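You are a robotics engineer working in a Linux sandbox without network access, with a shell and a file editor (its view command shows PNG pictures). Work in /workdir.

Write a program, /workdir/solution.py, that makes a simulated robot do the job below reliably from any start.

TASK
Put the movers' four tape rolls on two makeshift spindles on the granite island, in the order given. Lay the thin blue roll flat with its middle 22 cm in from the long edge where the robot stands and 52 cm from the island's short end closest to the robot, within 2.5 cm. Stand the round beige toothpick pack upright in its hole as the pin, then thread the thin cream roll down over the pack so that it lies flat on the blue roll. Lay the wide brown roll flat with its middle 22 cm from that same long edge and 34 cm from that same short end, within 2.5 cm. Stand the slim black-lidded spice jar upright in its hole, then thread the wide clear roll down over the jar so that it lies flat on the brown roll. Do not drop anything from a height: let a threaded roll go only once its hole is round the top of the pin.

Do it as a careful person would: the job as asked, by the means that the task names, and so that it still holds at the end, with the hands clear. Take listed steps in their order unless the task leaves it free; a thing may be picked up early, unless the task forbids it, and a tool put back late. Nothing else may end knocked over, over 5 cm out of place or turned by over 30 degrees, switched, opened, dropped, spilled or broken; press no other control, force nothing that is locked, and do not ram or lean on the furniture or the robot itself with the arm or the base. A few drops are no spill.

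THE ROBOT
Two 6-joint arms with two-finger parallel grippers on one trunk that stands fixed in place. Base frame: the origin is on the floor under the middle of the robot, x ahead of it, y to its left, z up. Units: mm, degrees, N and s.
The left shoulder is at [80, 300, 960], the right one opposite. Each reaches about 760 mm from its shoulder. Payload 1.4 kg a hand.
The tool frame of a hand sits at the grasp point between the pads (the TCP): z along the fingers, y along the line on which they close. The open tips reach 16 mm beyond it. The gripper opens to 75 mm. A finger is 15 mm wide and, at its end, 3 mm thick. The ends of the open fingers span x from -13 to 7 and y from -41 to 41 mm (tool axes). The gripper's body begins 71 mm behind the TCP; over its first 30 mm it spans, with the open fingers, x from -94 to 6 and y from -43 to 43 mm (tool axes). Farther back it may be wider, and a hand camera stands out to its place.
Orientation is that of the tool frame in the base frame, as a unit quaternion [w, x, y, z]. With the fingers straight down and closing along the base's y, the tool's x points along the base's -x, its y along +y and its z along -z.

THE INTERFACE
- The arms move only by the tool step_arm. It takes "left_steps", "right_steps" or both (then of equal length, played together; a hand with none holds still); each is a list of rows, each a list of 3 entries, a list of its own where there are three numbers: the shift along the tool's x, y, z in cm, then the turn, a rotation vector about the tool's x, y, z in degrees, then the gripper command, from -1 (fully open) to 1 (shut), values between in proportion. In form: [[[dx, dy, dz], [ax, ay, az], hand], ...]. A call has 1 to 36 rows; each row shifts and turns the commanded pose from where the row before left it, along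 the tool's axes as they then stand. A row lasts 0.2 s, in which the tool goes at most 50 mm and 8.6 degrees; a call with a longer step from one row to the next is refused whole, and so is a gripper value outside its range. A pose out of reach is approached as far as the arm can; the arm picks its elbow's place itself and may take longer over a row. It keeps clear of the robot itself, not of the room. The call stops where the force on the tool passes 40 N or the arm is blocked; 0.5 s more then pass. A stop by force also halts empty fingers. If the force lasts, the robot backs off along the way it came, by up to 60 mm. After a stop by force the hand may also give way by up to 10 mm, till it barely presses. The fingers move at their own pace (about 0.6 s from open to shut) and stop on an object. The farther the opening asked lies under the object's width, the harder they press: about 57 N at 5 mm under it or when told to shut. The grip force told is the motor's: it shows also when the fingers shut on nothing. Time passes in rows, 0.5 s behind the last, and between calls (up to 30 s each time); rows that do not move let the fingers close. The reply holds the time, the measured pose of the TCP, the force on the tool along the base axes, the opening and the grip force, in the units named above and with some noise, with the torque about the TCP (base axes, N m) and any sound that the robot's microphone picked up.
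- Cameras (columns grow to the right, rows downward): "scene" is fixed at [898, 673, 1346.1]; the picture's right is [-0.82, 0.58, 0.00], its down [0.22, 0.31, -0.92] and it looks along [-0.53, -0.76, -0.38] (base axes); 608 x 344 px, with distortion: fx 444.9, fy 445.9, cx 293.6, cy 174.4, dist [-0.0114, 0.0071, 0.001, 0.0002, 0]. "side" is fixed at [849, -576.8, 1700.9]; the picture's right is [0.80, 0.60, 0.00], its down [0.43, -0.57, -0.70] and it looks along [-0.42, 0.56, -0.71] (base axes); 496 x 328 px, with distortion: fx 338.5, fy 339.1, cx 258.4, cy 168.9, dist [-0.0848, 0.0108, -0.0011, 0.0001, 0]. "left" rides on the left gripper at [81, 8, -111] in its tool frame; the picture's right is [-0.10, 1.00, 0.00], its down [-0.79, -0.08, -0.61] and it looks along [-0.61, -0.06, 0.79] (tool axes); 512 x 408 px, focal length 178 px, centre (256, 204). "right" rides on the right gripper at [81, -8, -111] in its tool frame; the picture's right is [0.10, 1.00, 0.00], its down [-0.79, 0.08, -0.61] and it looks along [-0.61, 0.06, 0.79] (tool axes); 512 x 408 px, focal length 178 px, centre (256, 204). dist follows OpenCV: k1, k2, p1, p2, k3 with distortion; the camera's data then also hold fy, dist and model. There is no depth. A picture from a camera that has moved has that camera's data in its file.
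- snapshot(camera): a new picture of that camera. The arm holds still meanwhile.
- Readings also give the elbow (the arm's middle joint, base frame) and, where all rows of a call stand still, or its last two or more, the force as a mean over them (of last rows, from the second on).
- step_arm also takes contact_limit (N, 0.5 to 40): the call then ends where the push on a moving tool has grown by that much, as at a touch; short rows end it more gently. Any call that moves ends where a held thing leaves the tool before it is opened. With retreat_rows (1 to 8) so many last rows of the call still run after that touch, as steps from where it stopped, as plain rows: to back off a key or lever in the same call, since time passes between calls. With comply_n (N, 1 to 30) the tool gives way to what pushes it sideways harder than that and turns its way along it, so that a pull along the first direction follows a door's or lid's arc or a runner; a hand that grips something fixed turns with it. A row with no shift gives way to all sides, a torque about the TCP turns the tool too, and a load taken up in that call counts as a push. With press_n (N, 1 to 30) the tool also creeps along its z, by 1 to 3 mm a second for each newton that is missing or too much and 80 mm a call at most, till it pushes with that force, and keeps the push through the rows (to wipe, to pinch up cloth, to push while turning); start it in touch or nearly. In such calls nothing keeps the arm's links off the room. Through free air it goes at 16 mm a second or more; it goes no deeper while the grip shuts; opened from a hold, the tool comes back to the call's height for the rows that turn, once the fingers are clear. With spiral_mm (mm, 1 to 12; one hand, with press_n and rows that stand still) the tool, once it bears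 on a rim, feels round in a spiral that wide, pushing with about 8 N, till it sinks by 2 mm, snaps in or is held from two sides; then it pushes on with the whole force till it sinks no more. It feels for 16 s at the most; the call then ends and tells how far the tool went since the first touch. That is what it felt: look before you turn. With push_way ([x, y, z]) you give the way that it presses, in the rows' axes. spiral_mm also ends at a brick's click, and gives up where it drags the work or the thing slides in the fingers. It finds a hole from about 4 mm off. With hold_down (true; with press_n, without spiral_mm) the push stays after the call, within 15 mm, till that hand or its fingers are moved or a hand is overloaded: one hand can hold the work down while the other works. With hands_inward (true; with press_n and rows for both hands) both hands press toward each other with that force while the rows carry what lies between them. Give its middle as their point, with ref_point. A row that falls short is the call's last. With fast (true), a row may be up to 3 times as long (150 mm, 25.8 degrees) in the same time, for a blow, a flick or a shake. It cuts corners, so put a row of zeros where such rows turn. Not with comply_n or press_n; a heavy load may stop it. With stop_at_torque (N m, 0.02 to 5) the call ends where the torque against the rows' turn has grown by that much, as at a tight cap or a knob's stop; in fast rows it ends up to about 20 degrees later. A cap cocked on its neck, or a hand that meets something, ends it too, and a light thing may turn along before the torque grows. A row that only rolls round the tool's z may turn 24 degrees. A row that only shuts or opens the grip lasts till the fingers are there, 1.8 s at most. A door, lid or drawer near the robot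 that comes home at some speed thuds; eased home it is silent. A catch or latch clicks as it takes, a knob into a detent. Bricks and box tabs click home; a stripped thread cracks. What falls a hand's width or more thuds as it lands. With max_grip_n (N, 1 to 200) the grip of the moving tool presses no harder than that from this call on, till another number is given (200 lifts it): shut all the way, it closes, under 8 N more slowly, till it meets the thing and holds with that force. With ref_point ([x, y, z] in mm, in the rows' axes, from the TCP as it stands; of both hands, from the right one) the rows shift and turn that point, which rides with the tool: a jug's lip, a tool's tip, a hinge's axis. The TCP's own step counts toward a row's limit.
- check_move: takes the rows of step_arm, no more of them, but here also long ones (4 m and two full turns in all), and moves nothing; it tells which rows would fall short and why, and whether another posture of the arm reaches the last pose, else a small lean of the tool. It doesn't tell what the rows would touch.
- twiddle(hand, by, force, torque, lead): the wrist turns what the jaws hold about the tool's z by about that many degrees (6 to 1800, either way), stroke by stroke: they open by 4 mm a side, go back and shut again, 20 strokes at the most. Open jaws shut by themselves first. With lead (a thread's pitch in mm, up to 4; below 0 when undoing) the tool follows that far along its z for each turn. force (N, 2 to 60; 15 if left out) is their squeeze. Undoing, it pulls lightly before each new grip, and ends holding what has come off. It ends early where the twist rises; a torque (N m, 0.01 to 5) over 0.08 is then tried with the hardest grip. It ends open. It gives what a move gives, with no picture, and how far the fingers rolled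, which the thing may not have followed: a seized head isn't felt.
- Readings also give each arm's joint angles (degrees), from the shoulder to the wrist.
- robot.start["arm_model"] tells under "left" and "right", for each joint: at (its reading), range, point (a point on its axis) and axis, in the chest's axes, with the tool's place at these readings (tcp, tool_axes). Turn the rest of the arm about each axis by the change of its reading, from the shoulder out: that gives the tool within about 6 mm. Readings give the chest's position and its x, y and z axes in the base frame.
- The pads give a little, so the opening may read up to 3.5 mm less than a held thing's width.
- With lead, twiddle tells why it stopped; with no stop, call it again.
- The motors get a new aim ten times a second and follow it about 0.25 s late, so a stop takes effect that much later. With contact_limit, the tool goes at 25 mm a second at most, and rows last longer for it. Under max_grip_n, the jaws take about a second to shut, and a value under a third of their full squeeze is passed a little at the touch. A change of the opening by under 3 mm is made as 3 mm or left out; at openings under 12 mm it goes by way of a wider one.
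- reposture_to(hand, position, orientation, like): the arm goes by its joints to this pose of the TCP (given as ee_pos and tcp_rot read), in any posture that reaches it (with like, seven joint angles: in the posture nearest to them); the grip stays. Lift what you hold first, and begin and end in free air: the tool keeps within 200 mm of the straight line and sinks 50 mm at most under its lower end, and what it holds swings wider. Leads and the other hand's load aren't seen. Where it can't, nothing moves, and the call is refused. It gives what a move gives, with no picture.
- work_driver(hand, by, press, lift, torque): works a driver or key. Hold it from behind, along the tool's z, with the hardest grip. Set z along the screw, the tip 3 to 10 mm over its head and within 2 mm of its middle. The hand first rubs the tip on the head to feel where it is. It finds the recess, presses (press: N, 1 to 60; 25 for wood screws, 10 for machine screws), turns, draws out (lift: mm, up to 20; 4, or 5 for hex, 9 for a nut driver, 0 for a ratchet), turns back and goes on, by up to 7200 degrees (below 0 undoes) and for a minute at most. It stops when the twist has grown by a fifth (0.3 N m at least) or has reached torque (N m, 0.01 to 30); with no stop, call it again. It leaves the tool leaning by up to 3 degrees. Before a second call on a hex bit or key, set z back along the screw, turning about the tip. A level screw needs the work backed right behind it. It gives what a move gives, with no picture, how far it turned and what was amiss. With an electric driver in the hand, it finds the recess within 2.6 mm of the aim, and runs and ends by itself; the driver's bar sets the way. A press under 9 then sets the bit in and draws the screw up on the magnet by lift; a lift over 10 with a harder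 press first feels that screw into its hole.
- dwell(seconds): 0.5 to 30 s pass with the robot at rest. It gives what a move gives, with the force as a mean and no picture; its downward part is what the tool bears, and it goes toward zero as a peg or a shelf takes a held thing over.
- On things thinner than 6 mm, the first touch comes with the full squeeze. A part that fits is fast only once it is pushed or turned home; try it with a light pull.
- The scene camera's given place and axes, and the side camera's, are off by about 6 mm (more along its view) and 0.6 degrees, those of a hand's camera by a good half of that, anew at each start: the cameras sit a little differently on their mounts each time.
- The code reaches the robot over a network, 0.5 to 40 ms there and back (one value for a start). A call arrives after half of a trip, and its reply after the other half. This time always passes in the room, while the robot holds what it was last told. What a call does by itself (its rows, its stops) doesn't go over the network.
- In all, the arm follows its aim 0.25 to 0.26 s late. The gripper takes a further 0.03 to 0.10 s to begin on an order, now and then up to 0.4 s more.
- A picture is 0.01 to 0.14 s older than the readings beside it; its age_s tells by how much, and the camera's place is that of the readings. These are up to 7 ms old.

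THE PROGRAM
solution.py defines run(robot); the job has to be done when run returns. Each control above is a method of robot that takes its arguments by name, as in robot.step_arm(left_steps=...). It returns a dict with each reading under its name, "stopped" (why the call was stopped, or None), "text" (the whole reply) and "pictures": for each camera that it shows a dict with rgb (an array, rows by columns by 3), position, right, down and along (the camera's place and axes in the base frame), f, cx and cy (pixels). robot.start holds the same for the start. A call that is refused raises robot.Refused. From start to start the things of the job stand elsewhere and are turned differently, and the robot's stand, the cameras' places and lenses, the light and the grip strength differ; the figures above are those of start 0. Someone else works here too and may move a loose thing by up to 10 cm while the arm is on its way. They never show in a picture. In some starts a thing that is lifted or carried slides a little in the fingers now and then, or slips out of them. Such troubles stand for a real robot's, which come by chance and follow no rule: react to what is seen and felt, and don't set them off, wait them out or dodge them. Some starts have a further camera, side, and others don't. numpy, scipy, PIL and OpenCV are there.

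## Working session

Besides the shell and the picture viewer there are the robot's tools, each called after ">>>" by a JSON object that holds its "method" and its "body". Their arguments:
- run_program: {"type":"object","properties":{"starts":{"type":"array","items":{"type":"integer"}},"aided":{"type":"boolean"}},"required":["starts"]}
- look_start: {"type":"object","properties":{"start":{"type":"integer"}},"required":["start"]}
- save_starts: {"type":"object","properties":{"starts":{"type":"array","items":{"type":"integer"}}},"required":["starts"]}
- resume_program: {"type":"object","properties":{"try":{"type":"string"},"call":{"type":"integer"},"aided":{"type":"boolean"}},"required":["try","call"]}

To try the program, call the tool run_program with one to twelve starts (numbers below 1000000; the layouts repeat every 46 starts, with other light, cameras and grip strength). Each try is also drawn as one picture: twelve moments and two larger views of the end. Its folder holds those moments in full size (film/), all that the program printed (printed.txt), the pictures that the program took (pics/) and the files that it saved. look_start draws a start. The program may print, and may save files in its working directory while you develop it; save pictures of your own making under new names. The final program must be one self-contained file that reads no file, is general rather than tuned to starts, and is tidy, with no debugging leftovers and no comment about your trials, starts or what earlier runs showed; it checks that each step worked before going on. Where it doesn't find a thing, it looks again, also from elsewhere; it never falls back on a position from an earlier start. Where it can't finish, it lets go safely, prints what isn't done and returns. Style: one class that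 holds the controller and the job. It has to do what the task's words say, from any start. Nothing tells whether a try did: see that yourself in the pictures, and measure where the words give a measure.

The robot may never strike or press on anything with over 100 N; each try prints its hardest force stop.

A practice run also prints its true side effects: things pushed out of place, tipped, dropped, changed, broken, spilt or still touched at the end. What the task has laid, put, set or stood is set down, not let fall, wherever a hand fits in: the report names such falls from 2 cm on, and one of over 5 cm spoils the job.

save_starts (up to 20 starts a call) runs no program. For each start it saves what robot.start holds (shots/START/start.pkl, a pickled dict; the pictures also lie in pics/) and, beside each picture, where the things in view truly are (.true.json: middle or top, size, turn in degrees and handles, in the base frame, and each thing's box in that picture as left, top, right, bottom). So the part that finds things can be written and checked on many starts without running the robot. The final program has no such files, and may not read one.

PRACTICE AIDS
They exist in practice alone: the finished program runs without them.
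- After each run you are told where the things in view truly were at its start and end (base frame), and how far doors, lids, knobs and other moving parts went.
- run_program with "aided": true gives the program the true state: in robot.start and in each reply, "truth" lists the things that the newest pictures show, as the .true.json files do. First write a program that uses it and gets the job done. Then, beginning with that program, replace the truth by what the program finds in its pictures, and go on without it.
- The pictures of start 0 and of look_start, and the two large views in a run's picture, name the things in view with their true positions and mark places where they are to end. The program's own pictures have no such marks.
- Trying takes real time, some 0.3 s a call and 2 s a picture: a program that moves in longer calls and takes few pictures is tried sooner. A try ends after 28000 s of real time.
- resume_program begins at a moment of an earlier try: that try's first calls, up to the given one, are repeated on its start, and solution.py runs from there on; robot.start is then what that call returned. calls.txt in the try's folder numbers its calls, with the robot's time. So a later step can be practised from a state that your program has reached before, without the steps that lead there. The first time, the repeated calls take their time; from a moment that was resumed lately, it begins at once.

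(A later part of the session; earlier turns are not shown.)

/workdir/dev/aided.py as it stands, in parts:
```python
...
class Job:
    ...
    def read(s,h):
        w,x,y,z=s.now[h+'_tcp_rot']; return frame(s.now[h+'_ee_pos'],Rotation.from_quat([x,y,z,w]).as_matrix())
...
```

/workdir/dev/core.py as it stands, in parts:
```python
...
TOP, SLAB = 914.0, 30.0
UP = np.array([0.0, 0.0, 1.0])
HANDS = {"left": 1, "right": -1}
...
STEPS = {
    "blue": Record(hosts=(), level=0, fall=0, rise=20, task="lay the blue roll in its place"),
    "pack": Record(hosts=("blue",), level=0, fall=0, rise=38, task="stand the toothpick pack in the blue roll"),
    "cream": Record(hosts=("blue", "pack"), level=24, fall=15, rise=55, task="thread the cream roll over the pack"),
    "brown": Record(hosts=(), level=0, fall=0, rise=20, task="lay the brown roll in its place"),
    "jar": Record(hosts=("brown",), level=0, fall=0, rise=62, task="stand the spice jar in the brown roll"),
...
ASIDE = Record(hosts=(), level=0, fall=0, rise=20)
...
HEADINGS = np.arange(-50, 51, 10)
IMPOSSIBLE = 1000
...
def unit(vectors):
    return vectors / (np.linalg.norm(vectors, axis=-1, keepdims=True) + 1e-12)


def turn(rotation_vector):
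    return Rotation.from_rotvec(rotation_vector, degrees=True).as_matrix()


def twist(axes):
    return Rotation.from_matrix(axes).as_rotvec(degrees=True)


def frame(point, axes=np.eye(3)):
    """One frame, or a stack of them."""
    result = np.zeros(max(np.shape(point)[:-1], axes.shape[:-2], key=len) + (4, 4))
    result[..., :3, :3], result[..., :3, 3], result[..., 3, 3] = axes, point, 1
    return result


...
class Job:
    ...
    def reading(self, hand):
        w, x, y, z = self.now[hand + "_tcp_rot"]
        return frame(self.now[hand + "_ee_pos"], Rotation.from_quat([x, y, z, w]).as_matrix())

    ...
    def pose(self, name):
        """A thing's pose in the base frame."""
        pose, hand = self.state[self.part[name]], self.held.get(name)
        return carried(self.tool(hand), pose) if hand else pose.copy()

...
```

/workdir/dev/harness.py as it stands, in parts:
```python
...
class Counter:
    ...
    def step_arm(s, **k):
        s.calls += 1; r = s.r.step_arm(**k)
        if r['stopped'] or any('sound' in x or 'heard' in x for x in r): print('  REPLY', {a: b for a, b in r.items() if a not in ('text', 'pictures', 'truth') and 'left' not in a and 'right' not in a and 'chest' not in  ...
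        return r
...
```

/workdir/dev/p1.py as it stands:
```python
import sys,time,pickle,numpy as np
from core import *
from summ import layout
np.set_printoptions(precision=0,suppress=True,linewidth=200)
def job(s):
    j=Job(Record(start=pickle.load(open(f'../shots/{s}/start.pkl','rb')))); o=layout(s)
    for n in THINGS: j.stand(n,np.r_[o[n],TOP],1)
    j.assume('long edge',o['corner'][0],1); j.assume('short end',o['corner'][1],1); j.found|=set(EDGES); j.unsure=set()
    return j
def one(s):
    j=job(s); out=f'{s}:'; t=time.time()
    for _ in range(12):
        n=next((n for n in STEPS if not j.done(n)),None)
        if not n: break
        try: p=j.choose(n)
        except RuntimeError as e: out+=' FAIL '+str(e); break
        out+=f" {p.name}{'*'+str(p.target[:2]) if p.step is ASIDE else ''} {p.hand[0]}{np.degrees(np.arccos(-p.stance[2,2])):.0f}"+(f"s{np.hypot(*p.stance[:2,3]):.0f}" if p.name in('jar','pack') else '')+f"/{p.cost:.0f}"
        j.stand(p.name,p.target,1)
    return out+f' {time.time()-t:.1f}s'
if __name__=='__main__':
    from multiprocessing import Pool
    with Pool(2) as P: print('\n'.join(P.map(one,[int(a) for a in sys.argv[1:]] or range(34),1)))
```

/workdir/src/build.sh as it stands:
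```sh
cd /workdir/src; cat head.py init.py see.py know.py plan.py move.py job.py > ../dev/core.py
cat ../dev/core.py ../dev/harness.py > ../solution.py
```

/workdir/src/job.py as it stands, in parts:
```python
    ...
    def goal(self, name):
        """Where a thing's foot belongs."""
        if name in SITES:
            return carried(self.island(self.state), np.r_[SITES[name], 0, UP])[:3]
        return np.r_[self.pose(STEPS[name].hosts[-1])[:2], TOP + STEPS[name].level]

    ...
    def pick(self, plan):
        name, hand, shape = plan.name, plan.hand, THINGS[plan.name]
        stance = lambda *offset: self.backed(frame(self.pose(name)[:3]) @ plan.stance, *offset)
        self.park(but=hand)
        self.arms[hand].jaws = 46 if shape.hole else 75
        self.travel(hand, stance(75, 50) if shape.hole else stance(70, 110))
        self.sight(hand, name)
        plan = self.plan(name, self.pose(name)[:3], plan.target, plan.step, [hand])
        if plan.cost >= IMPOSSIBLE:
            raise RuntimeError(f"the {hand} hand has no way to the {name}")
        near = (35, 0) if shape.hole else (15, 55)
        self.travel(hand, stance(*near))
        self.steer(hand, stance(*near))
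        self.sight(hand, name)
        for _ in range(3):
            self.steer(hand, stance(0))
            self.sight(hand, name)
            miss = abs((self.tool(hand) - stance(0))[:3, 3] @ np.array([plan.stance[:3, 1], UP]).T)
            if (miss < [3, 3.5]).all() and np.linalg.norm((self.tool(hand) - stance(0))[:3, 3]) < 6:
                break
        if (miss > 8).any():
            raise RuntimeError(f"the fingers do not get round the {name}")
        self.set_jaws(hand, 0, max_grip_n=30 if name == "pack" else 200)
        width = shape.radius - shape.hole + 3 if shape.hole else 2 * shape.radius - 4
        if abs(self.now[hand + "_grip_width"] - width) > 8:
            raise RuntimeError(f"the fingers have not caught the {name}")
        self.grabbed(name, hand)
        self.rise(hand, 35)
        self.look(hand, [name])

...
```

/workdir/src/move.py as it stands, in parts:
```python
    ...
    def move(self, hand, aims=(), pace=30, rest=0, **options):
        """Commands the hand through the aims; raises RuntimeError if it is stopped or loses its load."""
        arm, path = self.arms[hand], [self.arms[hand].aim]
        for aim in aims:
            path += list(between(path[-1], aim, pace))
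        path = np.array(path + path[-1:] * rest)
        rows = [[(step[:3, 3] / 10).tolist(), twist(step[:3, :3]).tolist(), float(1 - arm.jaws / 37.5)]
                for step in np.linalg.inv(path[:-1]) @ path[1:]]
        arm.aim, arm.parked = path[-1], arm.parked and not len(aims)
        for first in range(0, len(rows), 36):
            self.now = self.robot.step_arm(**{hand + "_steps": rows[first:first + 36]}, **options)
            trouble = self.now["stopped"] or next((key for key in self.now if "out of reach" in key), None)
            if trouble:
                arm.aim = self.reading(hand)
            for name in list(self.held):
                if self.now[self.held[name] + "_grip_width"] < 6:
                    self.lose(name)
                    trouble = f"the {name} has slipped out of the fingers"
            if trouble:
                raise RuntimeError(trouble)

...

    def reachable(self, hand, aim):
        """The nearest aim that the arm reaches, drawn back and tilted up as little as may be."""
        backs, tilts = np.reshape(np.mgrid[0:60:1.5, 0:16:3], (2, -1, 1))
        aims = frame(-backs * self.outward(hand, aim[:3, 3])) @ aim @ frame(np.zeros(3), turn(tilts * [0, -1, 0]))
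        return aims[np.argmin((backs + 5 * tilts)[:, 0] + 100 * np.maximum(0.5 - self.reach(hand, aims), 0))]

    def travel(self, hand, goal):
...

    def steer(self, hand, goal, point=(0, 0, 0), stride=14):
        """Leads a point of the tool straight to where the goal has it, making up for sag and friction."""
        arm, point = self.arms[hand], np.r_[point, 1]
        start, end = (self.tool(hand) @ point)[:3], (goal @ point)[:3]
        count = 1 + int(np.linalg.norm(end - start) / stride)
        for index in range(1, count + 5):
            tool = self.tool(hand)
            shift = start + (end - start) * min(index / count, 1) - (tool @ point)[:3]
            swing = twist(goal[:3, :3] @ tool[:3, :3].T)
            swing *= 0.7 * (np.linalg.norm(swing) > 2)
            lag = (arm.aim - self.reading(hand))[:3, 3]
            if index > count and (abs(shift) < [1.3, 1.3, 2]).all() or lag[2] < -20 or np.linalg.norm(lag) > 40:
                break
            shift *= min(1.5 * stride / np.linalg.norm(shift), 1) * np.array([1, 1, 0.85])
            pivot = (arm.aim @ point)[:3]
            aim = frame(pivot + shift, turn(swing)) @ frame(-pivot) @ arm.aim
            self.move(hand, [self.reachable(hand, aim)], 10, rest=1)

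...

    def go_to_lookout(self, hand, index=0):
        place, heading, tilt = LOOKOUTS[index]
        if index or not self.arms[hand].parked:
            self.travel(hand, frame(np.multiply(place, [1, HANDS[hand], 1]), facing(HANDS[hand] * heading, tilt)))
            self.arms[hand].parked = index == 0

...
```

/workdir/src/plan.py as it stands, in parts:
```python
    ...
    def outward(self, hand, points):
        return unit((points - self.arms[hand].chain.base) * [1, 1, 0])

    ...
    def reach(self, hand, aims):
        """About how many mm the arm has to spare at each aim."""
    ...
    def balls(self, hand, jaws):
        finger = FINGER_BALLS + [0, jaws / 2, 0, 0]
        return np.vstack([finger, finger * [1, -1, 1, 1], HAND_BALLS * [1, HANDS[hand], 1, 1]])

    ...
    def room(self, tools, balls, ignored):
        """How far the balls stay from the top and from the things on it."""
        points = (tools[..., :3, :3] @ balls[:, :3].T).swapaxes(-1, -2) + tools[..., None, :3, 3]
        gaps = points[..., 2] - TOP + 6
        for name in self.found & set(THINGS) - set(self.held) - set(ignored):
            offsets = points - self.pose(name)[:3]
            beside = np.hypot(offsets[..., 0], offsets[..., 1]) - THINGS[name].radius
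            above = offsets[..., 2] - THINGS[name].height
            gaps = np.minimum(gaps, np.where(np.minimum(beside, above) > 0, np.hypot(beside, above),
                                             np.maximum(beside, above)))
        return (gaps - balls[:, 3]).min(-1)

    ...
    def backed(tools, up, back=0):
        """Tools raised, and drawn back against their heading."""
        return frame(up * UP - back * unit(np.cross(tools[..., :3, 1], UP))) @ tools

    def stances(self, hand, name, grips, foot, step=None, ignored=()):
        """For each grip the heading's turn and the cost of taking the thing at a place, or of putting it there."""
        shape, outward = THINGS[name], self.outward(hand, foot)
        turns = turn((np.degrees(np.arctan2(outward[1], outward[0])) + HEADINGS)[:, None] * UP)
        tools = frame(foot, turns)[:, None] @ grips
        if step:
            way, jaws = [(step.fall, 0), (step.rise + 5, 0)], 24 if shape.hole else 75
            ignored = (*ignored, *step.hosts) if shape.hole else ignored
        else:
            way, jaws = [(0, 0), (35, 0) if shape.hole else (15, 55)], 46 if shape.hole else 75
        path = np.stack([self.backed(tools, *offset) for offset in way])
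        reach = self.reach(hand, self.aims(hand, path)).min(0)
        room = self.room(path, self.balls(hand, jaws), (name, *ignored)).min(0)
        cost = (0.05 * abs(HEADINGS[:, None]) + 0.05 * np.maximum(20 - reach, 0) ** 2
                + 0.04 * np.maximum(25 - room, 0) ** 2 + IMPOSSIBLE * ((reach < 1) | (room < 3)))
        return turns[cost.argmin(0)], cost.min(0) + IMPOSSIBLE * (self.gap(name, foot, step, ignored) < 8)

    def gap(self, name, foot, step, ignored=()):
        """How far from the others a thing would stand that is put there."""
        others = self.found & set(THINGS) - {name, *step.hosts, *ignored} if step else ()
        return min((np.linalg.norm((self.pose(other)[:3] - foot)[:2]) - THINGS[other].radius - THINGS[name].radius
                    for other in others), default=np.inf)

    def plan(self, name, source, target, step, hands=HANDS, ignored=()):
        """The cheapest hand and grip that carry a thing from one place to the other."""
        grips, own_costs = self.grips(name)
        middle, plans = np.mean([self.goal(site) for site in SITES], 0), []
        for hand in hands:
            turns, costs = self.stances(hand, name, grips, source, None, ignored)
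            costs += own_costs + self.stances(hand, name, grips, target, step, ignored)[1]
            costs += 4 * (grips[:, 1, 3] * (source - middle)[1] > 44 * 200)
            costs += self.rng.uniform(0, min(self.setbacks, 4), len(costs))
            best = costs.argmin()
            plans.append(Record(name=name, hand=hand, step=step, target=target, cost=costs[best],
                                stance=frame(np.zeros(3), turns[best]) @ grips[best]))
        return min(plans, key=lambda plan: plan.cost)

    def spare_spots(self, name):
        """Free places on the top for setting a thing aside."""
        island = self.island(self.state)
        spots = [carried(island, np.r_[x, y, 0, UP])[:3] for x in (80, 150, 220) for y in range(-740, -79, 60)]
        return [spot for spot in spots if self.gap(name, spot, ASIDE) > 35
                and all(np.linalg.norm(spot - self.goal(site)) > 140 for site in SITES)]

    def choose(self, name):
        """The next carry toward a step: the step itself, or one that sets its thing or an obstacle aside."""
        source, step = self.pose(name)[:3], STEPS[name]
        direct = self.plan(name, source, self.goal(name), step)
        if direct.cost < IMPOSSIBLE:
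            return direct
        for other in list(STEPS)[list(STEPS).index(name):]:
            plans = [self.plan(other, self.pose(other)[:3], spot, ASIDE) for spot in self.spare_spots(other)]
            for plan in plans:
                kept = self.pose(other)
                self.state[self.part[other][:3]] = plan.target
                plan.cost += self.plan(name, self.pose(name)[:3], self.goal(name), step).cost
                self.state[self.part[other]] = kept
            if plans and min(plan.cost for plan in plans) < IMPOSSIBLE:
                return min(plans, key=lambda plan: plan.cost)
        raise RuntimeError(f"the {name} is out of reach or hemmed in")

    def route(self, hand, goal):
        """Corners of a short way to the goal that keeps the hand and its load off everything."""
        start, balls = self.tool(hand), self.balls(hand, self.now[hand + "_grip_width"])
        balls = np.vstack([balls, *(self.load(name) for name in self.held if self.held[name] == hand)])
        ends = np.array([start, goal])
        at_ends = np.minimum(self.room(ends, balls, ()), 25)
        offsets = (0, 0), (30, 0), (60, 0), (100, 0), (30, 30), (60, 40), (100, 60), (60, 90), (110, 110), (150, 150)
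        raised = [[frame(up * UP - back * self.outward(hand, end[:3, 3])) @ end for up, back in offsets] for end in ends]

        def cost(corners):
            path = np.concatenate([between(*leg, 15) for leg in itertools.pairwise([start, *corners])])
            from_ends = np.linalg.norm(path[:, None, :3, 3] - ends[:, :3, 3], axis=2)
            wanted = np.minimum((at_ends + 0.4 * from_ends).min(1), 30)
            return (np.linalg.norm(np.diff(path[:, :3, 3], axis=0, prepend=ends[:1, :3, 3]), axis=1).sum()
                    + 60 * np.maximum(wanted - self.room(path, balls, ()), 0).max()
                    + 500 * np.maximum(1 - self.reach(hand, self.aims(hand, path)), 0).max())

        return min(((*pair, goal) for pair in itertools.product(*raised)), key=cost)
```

```bash
cd /workdir; awk '$1>=236 && $1<=310' runs/011_start17/moves.txt | cut -c1-200
```

```text
237 236.1 left aim [ 692.5  258.  1099.2] at [ 689.6  258.2 1100. ] [4.0, 29.1, 0.0, 77.3, -7.7, 90.6, -0.8] [-8.0, 1.1, -1.9] 74.8
238 236.8 left aim [ 692.5  258.  1099.2] at [ 689.7  258.4 1099.7] [4.0, 29.1, 0.0, 77.3, -7.7, 90.6, -0.8] [-5.7, 0.0, -1.4] 74.8
240 238.7 left aim [ 749.   262.3 1043.2] at [ 746.4  261.3 1045.2] [3.4, 44.5, 0.0, 64.8, -10.9, 90.5, -0.8] [-8.2, -0.2, -0.8] 74.8
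241 239.6 left aim [ 750.3  262.8 1037.3] at [ 748.5  262.2 1040.6] [3.3, 45.2, 0.0, 64.8, -11.6, 90.5, -0.8] [-4.5, 0.0, 0.5] 74.8
242 240.6 left aim [ 750.9  263.  1029.3] at [ 750.3  262.6 1041.1] [3.3, 45.4, 0.0, 65.1, -13.3, 90.5, -0.8] [0.4, 0.0, 2.2] 74.8
243 241.5 left aim [ 749.6  262.7 1020.9] at [ 748.7  262.7 1028.1] [3.3, 45.6, 0.0, 67.4, -15.3, 90.5, -0.8] [1.4, 0.5, 2.0] 74.8
244 242.4 left aim [ 749.9  262.3 1023.5] at [ 748.7  262.7 1028.1] [3.3, 45.6, 0.0, 67.5, -15.3, 90.5, -0.8] [-3.4, 0.9, 0.3] 74.8
245 243.3 left aim [ 750.2  261.9 1026.1] at [ 748.6  262.5 1028.2] [3.3, 45.5, 0.0, 67.4, -15.1, 90.5, -0.8] [-5.4, 0.8, -1.8] 74.8
246 244.2 left aim [ 750.7  261.7 1028.7] at [ 748.8  262.5 1030.6] [3.3, 45.5, 0.0, 66.9, -14.7, 90.5, -0.8] [-6.5, 0.1, -0.4] 74.8
247 244.9 left aim [ 750.7  261.7 1028.7] at [ 748.9  262.5 1030.6] [3.3, 45.5, 0.0, 66.9, -14.7, 90.5, -0.8] [-6.2, -1.2, -0.5] 74.8
249 246.1 left aim [ 764.1  261.  1025.8] at [ 762.7  261.1 1031.9] [3.3, 49.3, 0.0, 60.3, -12.3, 90.5, -0.8] [-14.7, 0.1, -2.5] 74.8
250 247.2 left aim [ 777.1  260.8 1018.8] at [ 776.   261.3 1025.3] [3.2, 53.6, 0.0, 53.9, -10.2, 90.5, -0.8] [-8.9, 0.1, -1.7] 74.8
251 248.4 left aim [ 790.2  259.7 1014.6] at [ 788.2  260.7 1021.9] [3.2, 58.3, 0.0, 46.1, -7.0, 90.5, -0.8] [-9.8, 0.8, -0.7] 74.8
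252 249.7 left aim [ 804.5  258.5 1010.3] at [ 804.   259.7 1016.3] [3.3, 66.3, 0.0, 31.7, -0.4, 90.5, -0.8] [-15.6, 0.8, -2.2] 74.8
253 250.6 left aim [ 803.   258.2 1010.7] at [ 803.6  259.3 1007.3] [3.3, 66.6, 0.0, 32.4, -0.5, 90.5, -0.8] [4.7, -0.8, -0.1] 74.8
254 251.5 left aim [ 801.9  258.3 1018.8] at [ 802.3  259.  1009.4] [3.3, 66.3, 0.0, 32.0, 0.6, 90.5, -0.8] [-10.7, 0.9, -2.5] 74.8
255 252.4 left aim [ 802.1  258.7 1025.2] at [ 801.7  259.8 1028.4] [3.3, 65.8, 0.0, 29.8, 2.1, 90.5, -0.8] [-5.5, -0.4, -1.1] 74.8
256 253.3 left aim [ 802.9  258.4 1015.3] at [ 802.6  259.1 1013.2] [3.3, 66.4, 0.0, 31.4, 0.8, 90.5, -0.8] [13.8, -1.0, 1.1] 74.8
257 254.0 left aim [ 802.9  258.4 1015.3] at [ 802.8  259.5 1011.8] [3.3, 66.4, 0.0, 31.5, 0.7, 90.5, -0.8] [6.4, -0.9, 0.4] 74.8
259 255.1 left aim [ 803.9  257.5 1021. ] at [ 803.2  259.2 1033.3] [3.3, 66.4, 0.0, 28.2, 2.2, 90.5, -0.8] [-9.8, 0.9, -1.2] 74.8
260 256.2 left aim [ 804.5  257.  1008.3] at [ 804.5  258.3 1006.4] [3.4, 67.4, 0.0, 31.0, 0.1, 90.5, -0.8] [6.0, -1.3, 1.3] 74.8
261 257.3 left aim [ 803.8  257.4 1018.5] at [ 803.7  258.5 1012.8] [3.3, 67.0, 0.0, 30.3, 1.1, 90.5, -0.8] [-3.6, -0.8, -1.8] 74.8
262 258.2 left aim [ 803.9  257.6 1023.3] at [ 804.   258.1 1032.9] [3.4, 67.4, 0.0, 26.3, 3.3, 90.5, -0.8] [-2.0, -0.1, 0.7] 74.8
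263 259.4 left aim [ 803.7  258.2 1010.9] at [ 805.3  258.5 1005.1] [3.3, 67.7, 0.0, 30.5, 0.3, 90.5, -0.8] [11.9, -0.6, 2.1] 74.8
264 260.1 left aim [ 803.7  258.2 1010.9] at [ 805.3  258.5 1005.1] [3.3, 67.7, 0.0, 30.5, 0.3, 90.5, -0.8] [12.0, -0.3, 2.0] 74.8
266 261.3 left aim [ 802.3  257.6 1022.2] at [ 803.4  258.  1025.5] [3.4, 67.1, 0.0, 28.0, 2.6, 90.5, -0.8] [-6.7, 0.3, -1.0] 74.8
267 262.2 left aim [ 802.9  257.4 1016.1] at [ 804.2  257.4 1006.7] [3.4, 67.7, 0.0, 29.8, 1.5, 90.5, -0.8] [7.6, -0.2, 0.6] 74.8
268 263.2 left aim [ 802.6  257.9 1026. ] at [ 802.8  258.1 1036.5] [3.4, 66.9, 0.0, 26.5, 3.7, 90.5, -0.8] [-8.7, 0.9, -0.8] 74.8
269 264.3 left aim [ 803.8  257.6 1010.5] at [ 805.5  258.2 1004.6] [3.4, 68.1, 0.0, 29.8, 0.9, 90.5, -0.8] [11.5, -0.9, 1.5] 74.8
270 265.4 left aim [ 802.2  257.3 1022.2] at [ 803.3  258.3 1009.9] [3.4, 67.5, 0.0, 29.3, 2.3, 90.5, -0.8] [1.3, -0.1, -1.1] 74.8
271 266.1 left aim [ 802.2  257.3 1022.2] at [ 803.3  258.3 1009.9] [3.4, 67.5, 0.0, 29.3, 2.3, 90.5, -0.8] [1.2, -0.9, -1.5] 74.8
273 267.4 left aim [ 802.2  257.3 1036.4] at [ 801.7  258.9 1037. ] [3.3, 69.1, 0.0, 20.7, 8.5, 90.5, -0.8] [-7.7, -0.1, -0.5] 74.8
274 268.3 left aim [ 800.8  256.9 1041.7] at [ 801.3  258.7 1032.7] [3.3, 69.3, 0.0, 20.8, 8.9, 90.5, -0.8] [5.8, 0.1, 0.6] 74.8
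275 269.6 left aim [ 792.3  257.1 1064.8] at [ 795.3  258.7 1060.5] [3.4, 68.6, 0.0, 16.3, 13.1, 90.5, -0.8] [2.5, -0.1, -1.1] 74.8
276 270.5 left aim [ 792.8  257.1 1064.3] at [ 795.3  258.7 1060.5] [3.4, 68.6, 0.0, 16.4, 13.1, 90.5, -0.8] [3.1, 0.3, -1.2] 74.8
277 271.4 left aim [ 793.3  257.2 1063.8] at [ 795.4  258.8 1048.4] [3.4, 69.8, 0.0, 15.5, 14.3, 90.5, -0.8] [2.2, 0.1, -2.5] 74.8
278 272.5 left aim [ 789.3  257.4 1073.5] at [ 789.2  258.4 1069.2] [3.4, 65.1, 0.0, 20.6, 12.9, 90.5, -0.8] [-1.1, 0.5, -1.9] 74.8
279 273.4 left aim [ 792.9  257.9 1065.6] at [ 790.7  259.8 1074.7] [3.3, 65.3, 0.0, 20.1, 12.1, 90.5, -0.8] [-0.6, -0.1, 1.1] 74.8
280 275.4 left aim [ 694.4  263.3 1100.7] at [ 696.9  265.4 1098.2] [3.3, 30.6, 0.0, 75.6, -8.0, 90.6, -0.3] [7.0, -0.2, 3.2] 74.8
281 276.1 left aim [ 694.4  263.3 1100.7] at [ 697.2  265.1 1099.1] [3.3, 30.6, 0.0, 75.5, -8.0, 90.6, -0.3] [6.6, 0.3, 2.4] 74.8
283 277.8 left aim [ 748.7  261.2 1043.9] at [ 744.7  262.8 1044.1] [3.4, 44.2, 0.0, 65.0, -10.2, 91.0, -0.2] [-6.4, 1.2, -1.4] 74.8
284 279.0 left aim [ 752.7  259.7 1033.6] at [ 750.6  261.3 1036.2] [3.5, 46.0, 0.0, 64.1, -11.4, 91.0, -0.2] [-6.3, 0.1, 0.0] 74.8
285 279.9 left aim [ 750.8  259.6 1030. ] at [ 750.6  261.3 1035.3] [3.5, 46.0, 0.0, 64.6, -12.4, 91.0, -0.2] [2.5, 0.2, 2.1] 74.8
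286 280.8 left aim [ 748.8  259.5 1027.1] at [ 749.2  260.9 1025.7] [3.5, 46.0, 0.0, 66.2, -13.4, 91.0, -0.2] [3.2, -0.5, 0.4] 74.8
287 281.7 left aim [ 748.3  259.9 1032.4] at [ 748.5  261.  1025. ] [3.5, 46.0, 0.0, 66.2, -13.1, 91.1, -0.2] [-0.4, -0.3, -1.2] 74.8
288 282.6 left aim [ 748.5  260.1 1038.3] at [ 748.8  261.4 1028.8] [3.5, 45.9, 0.0, 65.3, -12.0, 91.0, -0.2] [-2.1, 0.9, -1.6] 74.8
289 283.3 left aim [ 748.5  260.1 1038.3] at [ 748.8  261.4 1028.9] [3.5, 45.9, 0.0, 65.3, -12.0, 91.0, -0.2] [-2.3, 0.2, -2.6] 74.8
291 284.6 left aim [ 762.1  259.  1036. ] at [ 761.4  260.  1043.3] [3.5, 48.7, 0.0, 58.5, -9.6, 91.1, -0.2] [-9.7, 1.1, -1.1] 74.8
292 285.7 left aim [ 774.5  258.3 1021.6] at [ 773.8  259.6 1027.5] [3.5, 53.1, 0.0, 54.0, -9.3, 91.1, -0.2] [-8.8, 0.8, -1.1] 74.8
293 286.8 left aim [ 790.2  256.8 1015.8] at [ 790.7  258.4 1023.7] [3.5, 59.5, 0.0, 42.9, -4.8, 91.1, -0.2] [-9.8, 0.8, -1.3] 74.8
294 287.9 left aim [ 802.6  255.3 1011. ] at [ 803.2  257.5 1012.2] [3.5, 66.8, 0.0, 30.7, 1.1, 91.1, -0.2] [-13.6, 0.5, -3.0] 74.8
295 288.8 left aim [ 802.5  254.8 1015.9] at [ 803.2  257.3 1019.5] [3.6, 66.8, 0.0, 29.5, 1.9, 91.2, -0.2] [-3.3, 0.6, -0.2] 74.8
296 289.6 left aim [ 802.5  254.8 1015.9] at [ 803.2  257.3 1019.3] [3.6, 66.8, 0.0, 29.5, 1.9, 91.2, -0.2] [-4.4, 0.5, -1.1] 74.8
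298 291.0 left aim [ 802.5  254.8 1015.9] at [ 802.9  257.4 1019.6] [3.5, 67.0, 0.0, 28.7, 2.7, 91.1, -0.1] [-9.3, 0.7, -1.0] 39.7
299 292.1 left aim [ 802.5  254.8 1030.8] at [ 800.3  257.2 1029.1] [3.6, 69.2, 0.0, 21.0, 9.4, 91.1, -0.1] [-7.7, 1.0, -1.0] 39.7
300 293.4 left aim [ 796.2  255.6 1052.5] at [ 795.3  257.8 1014.7] [3.5, 72.2, 0.0, 15.0, 16.2, 91.1, -0.1] [3.2, -0.7, -3.4] 39.7
301 294.9 left aim [ 794.2  255.7 1083.8] at [ 794.4  258.2 1046.2] [3.5, 69.8, 0.0, 15.4, 14.9, 91.1, -0.1] [1.9, 0.1, -3.1] 39.7
302 295.9 left aim [ 790.7  255.7 1090.9] at [ 792.   258.3 1057.1] [3.5, 69.2, 0.0, 14.4, 16.0, 91.1, -0.1] [2.6, -0.1, -2.9] 39.7
303 296.8 left aim [ 791.1  255.4 1088.8] at [ 791.4  257.8 1062.7] [3.6, 67.2, 0.0, 17.9, 13.9, 91.1, -0.1] [-3.5, 0.8, -2.2] 39.7
304 297.7 left aim [ 795.2  255.5 1081.9] at [ 792.8  257.7 1064.9] [3.6, 68.8, 0.0, 14.7, 14.9, 91.1, -0.1] [0.9, 1.6, -1.7] 39.7
305 298.4 left aim [ 795.2  255.5 1081.9] at [ 792.9  257.8 1064. ] [3.6, 68.8, 0.0, 14.8, 14.9, 91.1, -0.1] [0.8, 0.1, -1.1] 39.7
307 302.7 left aim [ 595.3   88.2 1106.5] at [ 594.4   90.5 1086.5] [22.0, 17.3, 0.0, 93.8, -8.9, 91.9, -0.1] [4.5, -1.3, 0.1] 39.7
308 303.4 left aim [ 595.3   88.2 1106.5] at [ 594.5   90.6 1086.5] [22.0, 17.3, 0.0, 93.8, -8.9, 91.9, -0.1] [3.4, -0.9, 0.3] 39.7
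310 304.6 left aim [ 595.3   88.2 1106.5] at [ 594.5   90.5 1086.5] [22.0, 17.3, 0.0, 93.8, -8.9, 91.9, -0.1] [3.2, -1.3, -0.2] 39.7
```

```bash
cd /workdir; cat > solution.py <<'E'
import numpy as np
from scipy.spatial.transform import Rotation
def run(robot):
    w,x,y,z=robot.start['left_tcp_rot']; R=Rotation.from_quat([x,y,z,w]).as_matrix()
    aim=np.array([802.9,258.4,1015.3])
    def go(d,n,rest=1):
        nonlocal aim
        aim=aim+d
        r=robot.step_arm(left_steps=[[(R.T@np.array(d)/10/n).tolist(),[0,0,0],-1]]*n+[[[0,0,0],[0,0,0],-1]]*rest)
        return r
    r=go([-8,0,15],8)
    for n in (1,2,4,10):
        out=''; z0=r['left_ee_pos'][2]
        for dz in (5,5,5,-5,-5,-5,-5,5,2,2,2,-2,-2,-2,-2,2):
            r=go([0,0,dz],n); z=r['left_ee_pos'][2]; out+=f" {dz:+d}>{z-z0:+.1f}({z-aim[2]:+.0f})"; z0=z
        print(n,out)
E
```

```text
(no output)
```

>>> {"method": "resume_program", "body": {"try": "011_start17", "call": 258, "aided": true}}

```text
start 17: the program ran to its end; ended at 356 s after 65 calls; force stops 0; side effects: none; picture: runs/014_start17/film.png
truly, at the start (base frame, mm): masking tape roll middle [461.0, -135.0, 926.0], turned -74.0 degrees; near corner of the island top [540.0, 0.0, 914.0], turned -90.0 degrees; toothpick pack middle [736.0, -160.0, 947.0], turned -90.0 degrees; masking tape roll middle [601.0, -283.0, 926.0], turned -174.0 degrees; packing tape roll middle [535.0, 116.0, 938.0], turned -61.0 degrees; paprika jar middle [811.0, 259.0, 964.0], turned -90.0 degrees; packing tape roll middle [659.0, 269.0, 938.0], turned 166.0 degrees; cutlery top drawer middle [599.0, 90.0, 769.0], slid to 0.0 (shut 0.0, open 430.0); toddler drawer middle [597.0, -610.0, 768.0], slid to 0.0 (shut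 0.0, open 430.0)
truly, at the end (base frame, mm): masking tape roll middle [601.0, -91.0, 926.0], turned -75.0 degrees; near corner of the island top [540.0, 0.0, 914.0], turned -90.0 degrees; toothpick pack middle [603.0, -93.0, 947.0], turned -81.0 degrees; masking tape roll middle [601.0, -92.0, 950.0], turned -157.0 degrees; packing tape roll middle [603.0, 87.0, 938.0], turned -60.0 degrees; paprika jar middle [811.0, 259.0, 964.0], turned -90.0 degrees; packing tape roll middle [464.0, -128.0, 938.0], turned 131.0 degrees; ballpoint pen middle [846.0, 140.0, 921.0], turned -44.0 degrees; cutlery top drawer middle [599.0, 90.0, 769.0], slid to 0.0 (shut 0.0, open 430.0); drinking glass middle [720.0, -500.0, 969.0], turned -90.0 degrees; inventory sheet middle [1212.0, 142.0, 914.0], its own corners [[1304.0, 317.0, 914.0], [1094.0, 301.0, 914.0], [1120.0, -33.0, 915.0], [1330.0, -17.0, 914.0]], 100% lying open; inventory sheet middle [1220.0, 145.0, 915.0], its own corners [[1305.0, 323.0, 915.0], [1097.0, 300.0, 915.0], [1135.0, -33.0, 915.0], [1343.0, -10.0, 915.0]], 100% lying open
truly, parts that move: cutlery top drawer slides from 0 (shut) to 430 (open) mm: 0 at the start, 0 to 0 on the way, 0 at the end; toddler drawer slides from 0 (shut) to 430 (open) mm: 0 at the start, 0 to 0 on the way, 0 at the end; cutlery second drawer slides from 0 (shut) to 430 (open) mm: 0 at the start, 0 to 0 on the way, 0 at the end; wipes tub lid turns from 0 (shut) to 110 (open) degrees: -0 at the start, -0 to -0 on the way, -0 at the end
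1  +5>+9.5(-9) +5>+17.7(+4) +5>+9.6(+8) -5>-20.2(-7) -5>-4.4(-6) -5>-3.9(-5) -5>-14.0(-14) +5>+7.6(-11) +2>-0.1(-14) +2>+9.7(-6) +2>+3.3(-4) -2>+0.0(-2) -2>-0.3(-1) -2>-9.8(-9) -2>+0.2(-6) +2>-0.1(-8)
2  +5>+0.1(-13) +5>+20.3(+2) +5>+9.6(+6) -5>-13.1(-2) -5>-9.9(-6) -5>-11.9(-13) -5>-5.0(-13) +5>+5.2(-13) +2>+6.3(-9) +2>+5.6(-5) +2>+6.6(-1) -2>+0.3(+2) -2>-3.6(+0) -2>-3.9(-2) -2>-7.5(-7) +2>+0.5(-9)
4  +5>+6.2(-8) +5>+14.1(+1) +5>+9.0(+5) -5>-10.7(-0) -5>-5.0(-0) -5>-17.1(-12) -5>-4.1(-12) +5>+7.8(-9) +2>+10.8(+0) +2>+0.3(-2) +2>-1.5(-5) -2>+1.8(-1) -2>-4.1(-3) -2>-0.1(-2) -2>-7.0(-6) +2>+0.1(-8)
10  +5>+3.9(-10) +5>+18.2(+4) +5>+9.3(+8) -5>-13.7(-1) -5>-15.3(-11) -5>-3.1(-9) -5>-5.2(-9) +5>+8.5(-6) +2>+10.2(+2) +2>+2.2(+3) +2>+5.5(+6) -2>-6.2(+2) -2>-5.6(-2) -2>-10.0(-10) -2>-5.3(-13) +2>+4.1(-11)
```

```bash
cd /workdir/src; cp -r ../src ../dev/src_011; python - <<'E'
import re
def sub(f,a,b):
    s=open(f).read(); assert s.count(a)==1,(f,a,s.count(a)); open(f,'w').write(s.replace(a,b))
# moving
sub('move.py','''            trouble = self.now["stopped"] or next((key for key in self.now if "out of reach" in key), None)
            if trouble:
''','''            trouble = self.now["stopped"]
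            if trouble:
''')
sub('move.py','''    def reachable(self, hand, aim):
        """The nearest aim that the arm reaches, drawn back and tilted up as little as may be."""
        backs, tilts = np.reshape(np.mgrid[0:60:1.5, 0:16:3], (2, -1, 1))
        aims = frame(-backs * self.outward(hand, aim[:3, 3])) @ aim @ frame(np.zeros(3), turn(tilts * [0, -1, 0]))
        return aims[np.argmin((backs + 5 * tilts)[:, 0] + 100 * np.maximum(0.5 - self.reach(hand, aims), 0))]
''','''    def reachable(self, hand, aim, point=np.zeros(3)):
        """The nearest aim that the arm reaches, drawn back and tilted up about a point as little as may be."""
        backs, tilts = np.reshape(np.mgrid[0:60, 0:13:1.5], (2, -1, 1))
        tilted = aim @ frame(point, turn(tilts * [0, -1, 0])) @ frame(-point)
        aims = frame(-backs * self.outward(hand, aim[:3, 3])) @ tilted
        return aims[np.argmin((backs + 2.8 * tilts)[:, 0] + 100 * np.maximum(1 - self.reach(hand, aims), 0))]
''')
s=open('move.py').read()
a=s.index('    def steer('); b=s.index('    def go_to_lookout')
s=s[:a]+'''    def steer(self, hand, goal, point=np.zeros(3), stride=14):
        """Leads a point of the tool straight to where the goal has it, making up for sag and friction.

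        Upright corrections are halved where the arm overshoots, and grow where it sticks.
        """
        arm, where = self.arms[hand], lambda tool: tool[:3, :3] @ point + tool[:3, 3]
        start, end = where(self.tool(hand)), where(goal)
        count, gain, last = 1 + int(np.linalg.norm(end - start) / stride), 0.7, 0
        for index in range(count + 6):
            tool, lag = self.tool(hand), (arm.aim - self.reading(hand))[:3, 3]
            miss = start + (end - start) * min(index / count, 1) - where(tool)
            level = abs(miss[2]) < 2
            if index >= count and not level:
                gain = gain / 2 if miss[2] * last < 0 else min(1.5 * gain, 1.1) if abs(miss[2] - last) < 1 else gain
            shift = miss * [1, 1, 0 if level else gain] + (end - start) / count * (index < count)
            shift, last = unit(shift) * min(np.linalg.norm(shift), 1.5 * stride), miss[2]
            swing = twist(goal[:3, :3] @ tool[:3, :3].T)
            swing *= 0.7 * (np.linalg.norm(swing) > 2)
            aim = self.reachable(hand, frame(where(arm.aim) + shift, turn(swing)) @ frame(-where(arm.aim)) @ arm.aim, point)
            arrived = index >= count and level and np.linalg.norm(where(aim) - where(arm.aim)) < 1.6
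            if arrived or (lag[2] < -20 and shift[2] <= 0) or (np.linalg.norm(lag) > 40 and shift @ lag > 0):
                break
            self.move(hand, [aim], 10, rest=1)

    def rise(self, hand, height):
        """Lifts the hand; a stretched arm draws it back as well."""
        spare = self.reach(hand, frame(height * UP) @ self.arms[hand].aim)
        self.steer(hand, self.backed(self.tool(hand), height, np.clip(10 - spare, 0, height)), stride=25)

'''+s[b:]
open('move.py','w').write(s)
# planning
sub('plan.py','gaps = points[..., 2] - TOP + 6','gaps = points[..., 2] - TOP + 10')
sub('plan.py','''        cost = (0.05 * abs(HEADINGS[:, None]) + 0.05 * np.maximum(20 - reach, 0) ** 2
                + 0.04 * np.maximum(25 - room, 0) ** 2 + IMPOSSIBLE * ((reach < 1) | (room < 3)))
''','''        barred = (reach < -25) | (room < -2) if name in self.held else (reach < -10) | (room < 3)
        cost = (0.05 * abs(HEADINGS[:, None]) + 0.04 * np.maximum(25 - reach, 0) ** 2
                + 0.04 * np.maximum(25 - room, 0) ** 2 + IMPOSSIBLE * barred)
''')
s=open('plan.py').read()
a=s.index('    def choose('); b=s.index('    def route')
s=s[:a]+'''    def choose(self, name):
        """The next carry toward a step: the step itself, or one that sets its thing or an obstacle aside."""
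        direct = lambda: self.plan(name, self.goal(name), STEPS[name])
        best = direct()
        for other in list(STEPS)[list(STEPS).index(name):]:
            kept = self.pose(other)
            for spot in self.spare_spots(other) if best.cost > (60 if other == name else IMPOSSIBLE) else ():
                plan = self.plan(other, spot, ASIDE)
                self.state[self.part[other][:3]] = spot
                plan.cost += 15 + direct().cost
                self.state[self.part[other]] = kept
                best = min(best, plan, key=lambda plan: plan.cost)
        if best.cost >= IMPOSSIBLE:
            self.unsure.add(name)
            raise RuntimeError(f"the {name} is out of reach or hemmed in")
        return best

'''+s[b:]
open('plan.py','w').write(s)
sub('plan.py','''    def plan(self, name, source, target, step, hands=HANDS, ignored=()):
        """The cheapest hand and grip that carry a thing from one place to the other."""
        grips, own_costs = self.grips(name)
''','''    def plan(self, name, target, step, hands=HANDS):
        """The cheapest hand and grip that carry a thing to a place."""
        source, (grips, own_costs) = self.pose(name)[:3], self.grips(name)
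''')
sub('plan.py','self.stances(hand, name, grips, source, None, ignored)','self.stances(hand, name, grips, source)')
sub('plan.py','self.stances(hand, name, grips, target, step, ignored)','self.stances(hand, name, grips, target, step)')
sub('plan.py','def stances(self, hand, name, grips, foot, step=None, ignored=()):','def stances(self, hand, name, grips, foot, step=None):')
sub('plan.py','''            ignored = (*ignored, *step.hosts) if shape.hole else ignored
''','')
sub('plan.py','''        room = self.room(path, self.balls(hand, jaws), (name, *ignored)).min(0)
''','''        room = self.room(path, self.balls(hand, jaws), (name, *step.hosts) if step and shape.hole else [name]).min(0)
''')
sub('plan.py','self.gap(name, foot, step, ignored) < 8','self.gap(name, foot, step) < 8')
sub('plan.py','def gap(self, name, foot, step, ignored=()):','def gap(self, name, foot, step):')
sub('plan.py','{name, *step.hosts, *ignored}','{name, *step.hosts}')
sub('job.py','self.plan(name, self.pose(name)[:3], plan.target, plan.step, [hand])','self.plan(name, plan.target, plan.step, [hand])')
E
sh build.sh; cd ../dev; export OMP_NUM_THREADS=1; time python p1.py
```

```text
0: blue r35/10 pack r56s0/13 cream r41/9 brown l29/6 jar l50s0/10 clear l41/8 0.1s
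1: blue r26/8 pack r47s0/12 cream r32/8 brown l35/8 jar l50s0/10 clear l47/10 0.1s
2: blue r35/10 pack r59s0/14 cream r41/9 brown l29/6 jar l62s0/18 clear l41/8 0.1s
3: blue r23/7 pack r44s0/12 cream r29/7 brown r38/8 jar l65s0/14 clear l53/22 0.1s
4: blue r47/12 pack r59s0/14 cream r53/14 brown l35/7 jar l71s0/18 clear l47/11 0.1s
5: blue r35/10 pack r47s0/12 cream r41/9 brown l29/6 jar l62s0/17 clear l41/8 0.1s
6: blue r38/11 pack r56s0/13 cream r44/11 brown l41/8 jar l74s0/19 clear l53/11 0.1s
7: blue r38/11 pack r59s0/14 cream r44/11 brown l41/8 jar l86s12/105 clear l53/11 1.2s
8: blue r35/10 pack r50s0/13 cream r41/9 brown l29/6 jar l71s0/16 clear l41/8 0.1s
9: blue r35/10 pack r47s0/12 cream r41/9 brown l29/6 jar l53s0/11 clear l41/8 0.1s
10: blue r44/11 pack r59s0/14 cream r50/11 brown l38/8 jar l62s0/14 clear l50/10 0.1s
11: blue r35/10 pack r59s0/14 cream r41/9 brown l29/6 jar l53s0/11 clear l41/8 0.1s
12: blue r32/9 pack r59s0/15 cream r41/9 brown l50/10 jar l77s0/15 clear l53/43 0.1s
13: blue r29/9 pack r47s0/12 cream r38/9 brown l32/6 jar l50s0/10 clear l44/9 0.1s
14: blue r32/9 pack r59s0/15 cream r41/9 brown r47/10 jar l83s0/49 clear l53/44 0.1s
15: blue r32/9 pack r53s0/17 cream r38/11 brown r41/8 jar l86s17/109 clear*[460. -30.] l44/34 clear r50/11 1.4s
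16: blue r23/7 pack r44s0/12 cream r35/8 brown r35/7 jar l83s6/55 clear l53/23 0.1s
17: blue r38/11 pack r65s0/18 cream r44/11 brown l41/8 jar l86s12/102 clear l53/11 1.4s
18: blue r35/10 pack r62s0/15 cream r44/10 brown l44/9 jar l77s0/16 clear l53/15 0.1s
19: blue r26/8 pack r47s0/12 cream r32/8 brown l35/8 jar l53s0/11 clear l47/10 0.1s
20: blue l47/12 pack r65s0/19 cream r53/14 brown l35/7 jar l80s0/37 clear l47/10 0.1s
21: blue r44/12 pack r53s0/13 cream r50/12 brown l23/5 jar l50s0/10 clear l38/8 0.1s
22: blue r44/11 pack r62s0/14 cream r50/11 brown l38/8 jar l53s0/11 clear l50/10 0.1s
23: blue r20/7 pack r50s0/13 cream r41/9 brown r26/6 jar l83s12/68 clear r53/20 1.5s
24: blue r35/10 pack r62s0/14 cream r44/10 brown l44/9 jar l80s6/26 clear l53/15 0.1s
25: blue r35/10 pack r59s0/14 cream r41/9 brown l29/6 jar l50s0/10 clear l41/9 0.1s
26: blue r35/10 pack r62s0/14 cream r41/9 brown l29/6 jar l53s0/11 clear l41/9 0.1s
27: blue r44/11 pack r62s0/17 cream r50/11 brown l38/8 jar l65s0/13 clear l50/10 0.1s
28: blue r29/9 pack r44s0/12 cream r38/9 brown l32/6 jar l53s0/11 clear l44/10 0.1s
29: blue r35/10 pack r47s0/12 cream r41/9 brown l29/6 jar l53s0/11 clear l41/8 0.1s
30: blue r26/8 pack r56s0/14 cream r38/9 brown l35/8 jar l71s0/15 clear l47/11 0.1s
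31: blue r26/8 pack r47s0/12 cream r32/8 brown l35/8 jar l47s0/10 clear l47/10 0.1s
32: blue r35/10 pack r59s0/14 cream r41/9 brown l29/6 jar l53s0/11 clear l41/8 0.1s
33: blue r44/11 pack r65s6/25 cream r50/11 brown l38/8 jar l80s6/30 clear l50/10 0.1s
real	0m5.303s
user	0m7.850s
sys	0m1.244s
```

```bash
cd /workdir; cat runs/0{08,11}_*/notes.txt | grep -o -E " [a-z]+:[-0-9.]+/[-0-9.]+/[-0-9]+!" | sort | awk -F'[:/]' '{n[$1]++; if ($2<0.15) a[$1]++; if ($2<0.15 && $3<0.4) b[$1]++; if ($2+$3<0.5) c[$1]++} END{for(k in n) print k,n[k],a[k],b[k],c[k]}'; cat runs/0{08,11}_*/notes.txt | grep -c "look"; cat runs/0{08,11}_*/notes.txt | grep -o -E " (blue|brown|clear|cream|jar):[-0-9.]+/[-0-9.]+/[-0-9]+!" | tr '\n' ' '
```

```text
 pack 76 25 9 10
 cream 4 1  1
 brown 7   1
 jar 4 1 1 1
650
 jar:0.23/0.62/-1!  cream:0.23/0.68/-1!  brown:0.35/0.12/-1!  brown:0.39/0.18/-1!  brown:0.25/0.41/-1!  brown:0.20/0.53/-1!  cream:0.19/0.50/-1!  jar:0.34/0.22/-1!  jar:0.05/0.10/-1!  jar:0.24/0.53/-1!  cream:0.23/0.26/-1!  cream:0.01/0.50/-1!  brown:0.18/0.37/-1!  brown:0.20/0.39/-1!  brown:0.17/0.57/-1! 
```

```bash
cd /workdir/src; cat > ../dev/ed.py <<'E'
def sub(f,a,b):
    f='/workdir/src/'+f; s=open(f).read(); assert s.count(a)==1,(f,a,s.count(a)); open(f,'w').write(s.replace(a,b))
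def span(f,a,b,new):
    f='/workdir/src/'+f; s=open(f).read(); i=s.index(a); j=s.index(b,i) if b else len(s); open(f,'w').write(s[:i]+new+s[j:])
E
PYTHONPATH=../dev python - <<'E'
from ed import *
sub('plan.py','if best.cost > (60 if other == name else IMPOSSIBLE) else ()','if best.cost > 50 else ()')
sub('plan.py','''        cost = (0.05 * abs(HEADINGS[:, None]) + 0.04 * np.maximum(25 - reach, 0) ** 2
''','''        cost = (0.05 * abs(HEADINGS[:, None]) + 0.04 * np.maximum(25 - reach, 0) ** 2 + 4 * np.maximum(-reach, 0)
''')
E
sh build.sh; cd ../dev; export OMP_NUM_THREADS=1; sed -i 's|+f"/{p.cost:.0f}"|+f"h{np.degrees(np.arctan2(-p.stance[0,1],p.stance[1,1])-np.arctan2(*j.outward(p.hand,j.pose(p.name)[:3])[1::-1])):.0f}/{p.cost:.0f}"|' p1.py; time python p1.py 7 15 17 23 14 16 20 12 33
```

```text
7: blue r38h-0/11 pack r59s0h0/14 cream r44h-0/11 brown l41h-0/8 clear*[460. -70.] l38h0/95 jar l83s17h-0/72 clear l53h0/11 4.1s
15: blue r32h0/9 pack r53s0h10/17 cream r38h40/11 brown r41h-0/8 clear*[460.  90.] l44h0/99 jar l83s17h0/75 clear r50h0/11 4.0s
17: blue r38h0/11 pack r65s0h-0/18 cream r44h0/11 brown l41h-0/8 clear*[ 460. -130.] l47h-0/66 jar l80s12h-0/42 clear l53h-0/11 2.2s
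23: blue r20h-0/7 pack r50s0h-0/13 cream r41h0/9 brown r26h0/6 clear*[410.  40.] l47h0/70 jar l80s12h0/45 clear r41h0/8 2.3s
14: blue r32h0/9 pack r59s0h20/15 cream r41h0/9 brown r47h0/10 jar l83s0h20/49 clear*[460. -50.] l38h-10/51 clear r53h0/28 0.4s
16: blue r23h-0/7 pack r44s0h0/12 cream r35h0/8 brown r35h-0/7 clear*[ 410. -100.] l32h-10/43 jar l80s0h-0/22 clear r47h0/9 2.2s
20: blue l47h0/12 pack r65s0h-20/19 cream r53h0/14 brown l35h-0/7 jar l80s0h-30/37 clear l47h0/10 0.1s
12: blue r32h0/9 pack r59s0h20/15 cream r41h0/9 brown l50h0/10 jar l77s0h-0/15 clear*[460. -50.] l38h-10/51 clear r53h0/28 0.4s
33: blue r44h0/11 pack r65s6h0/25 cream r50h-0/11 brown l38h0/8 jar l80s6h30/30 clear l50h0/10 0.1s
real	0m9.110s
user	0m13.784s
sys	0m2.145s
```

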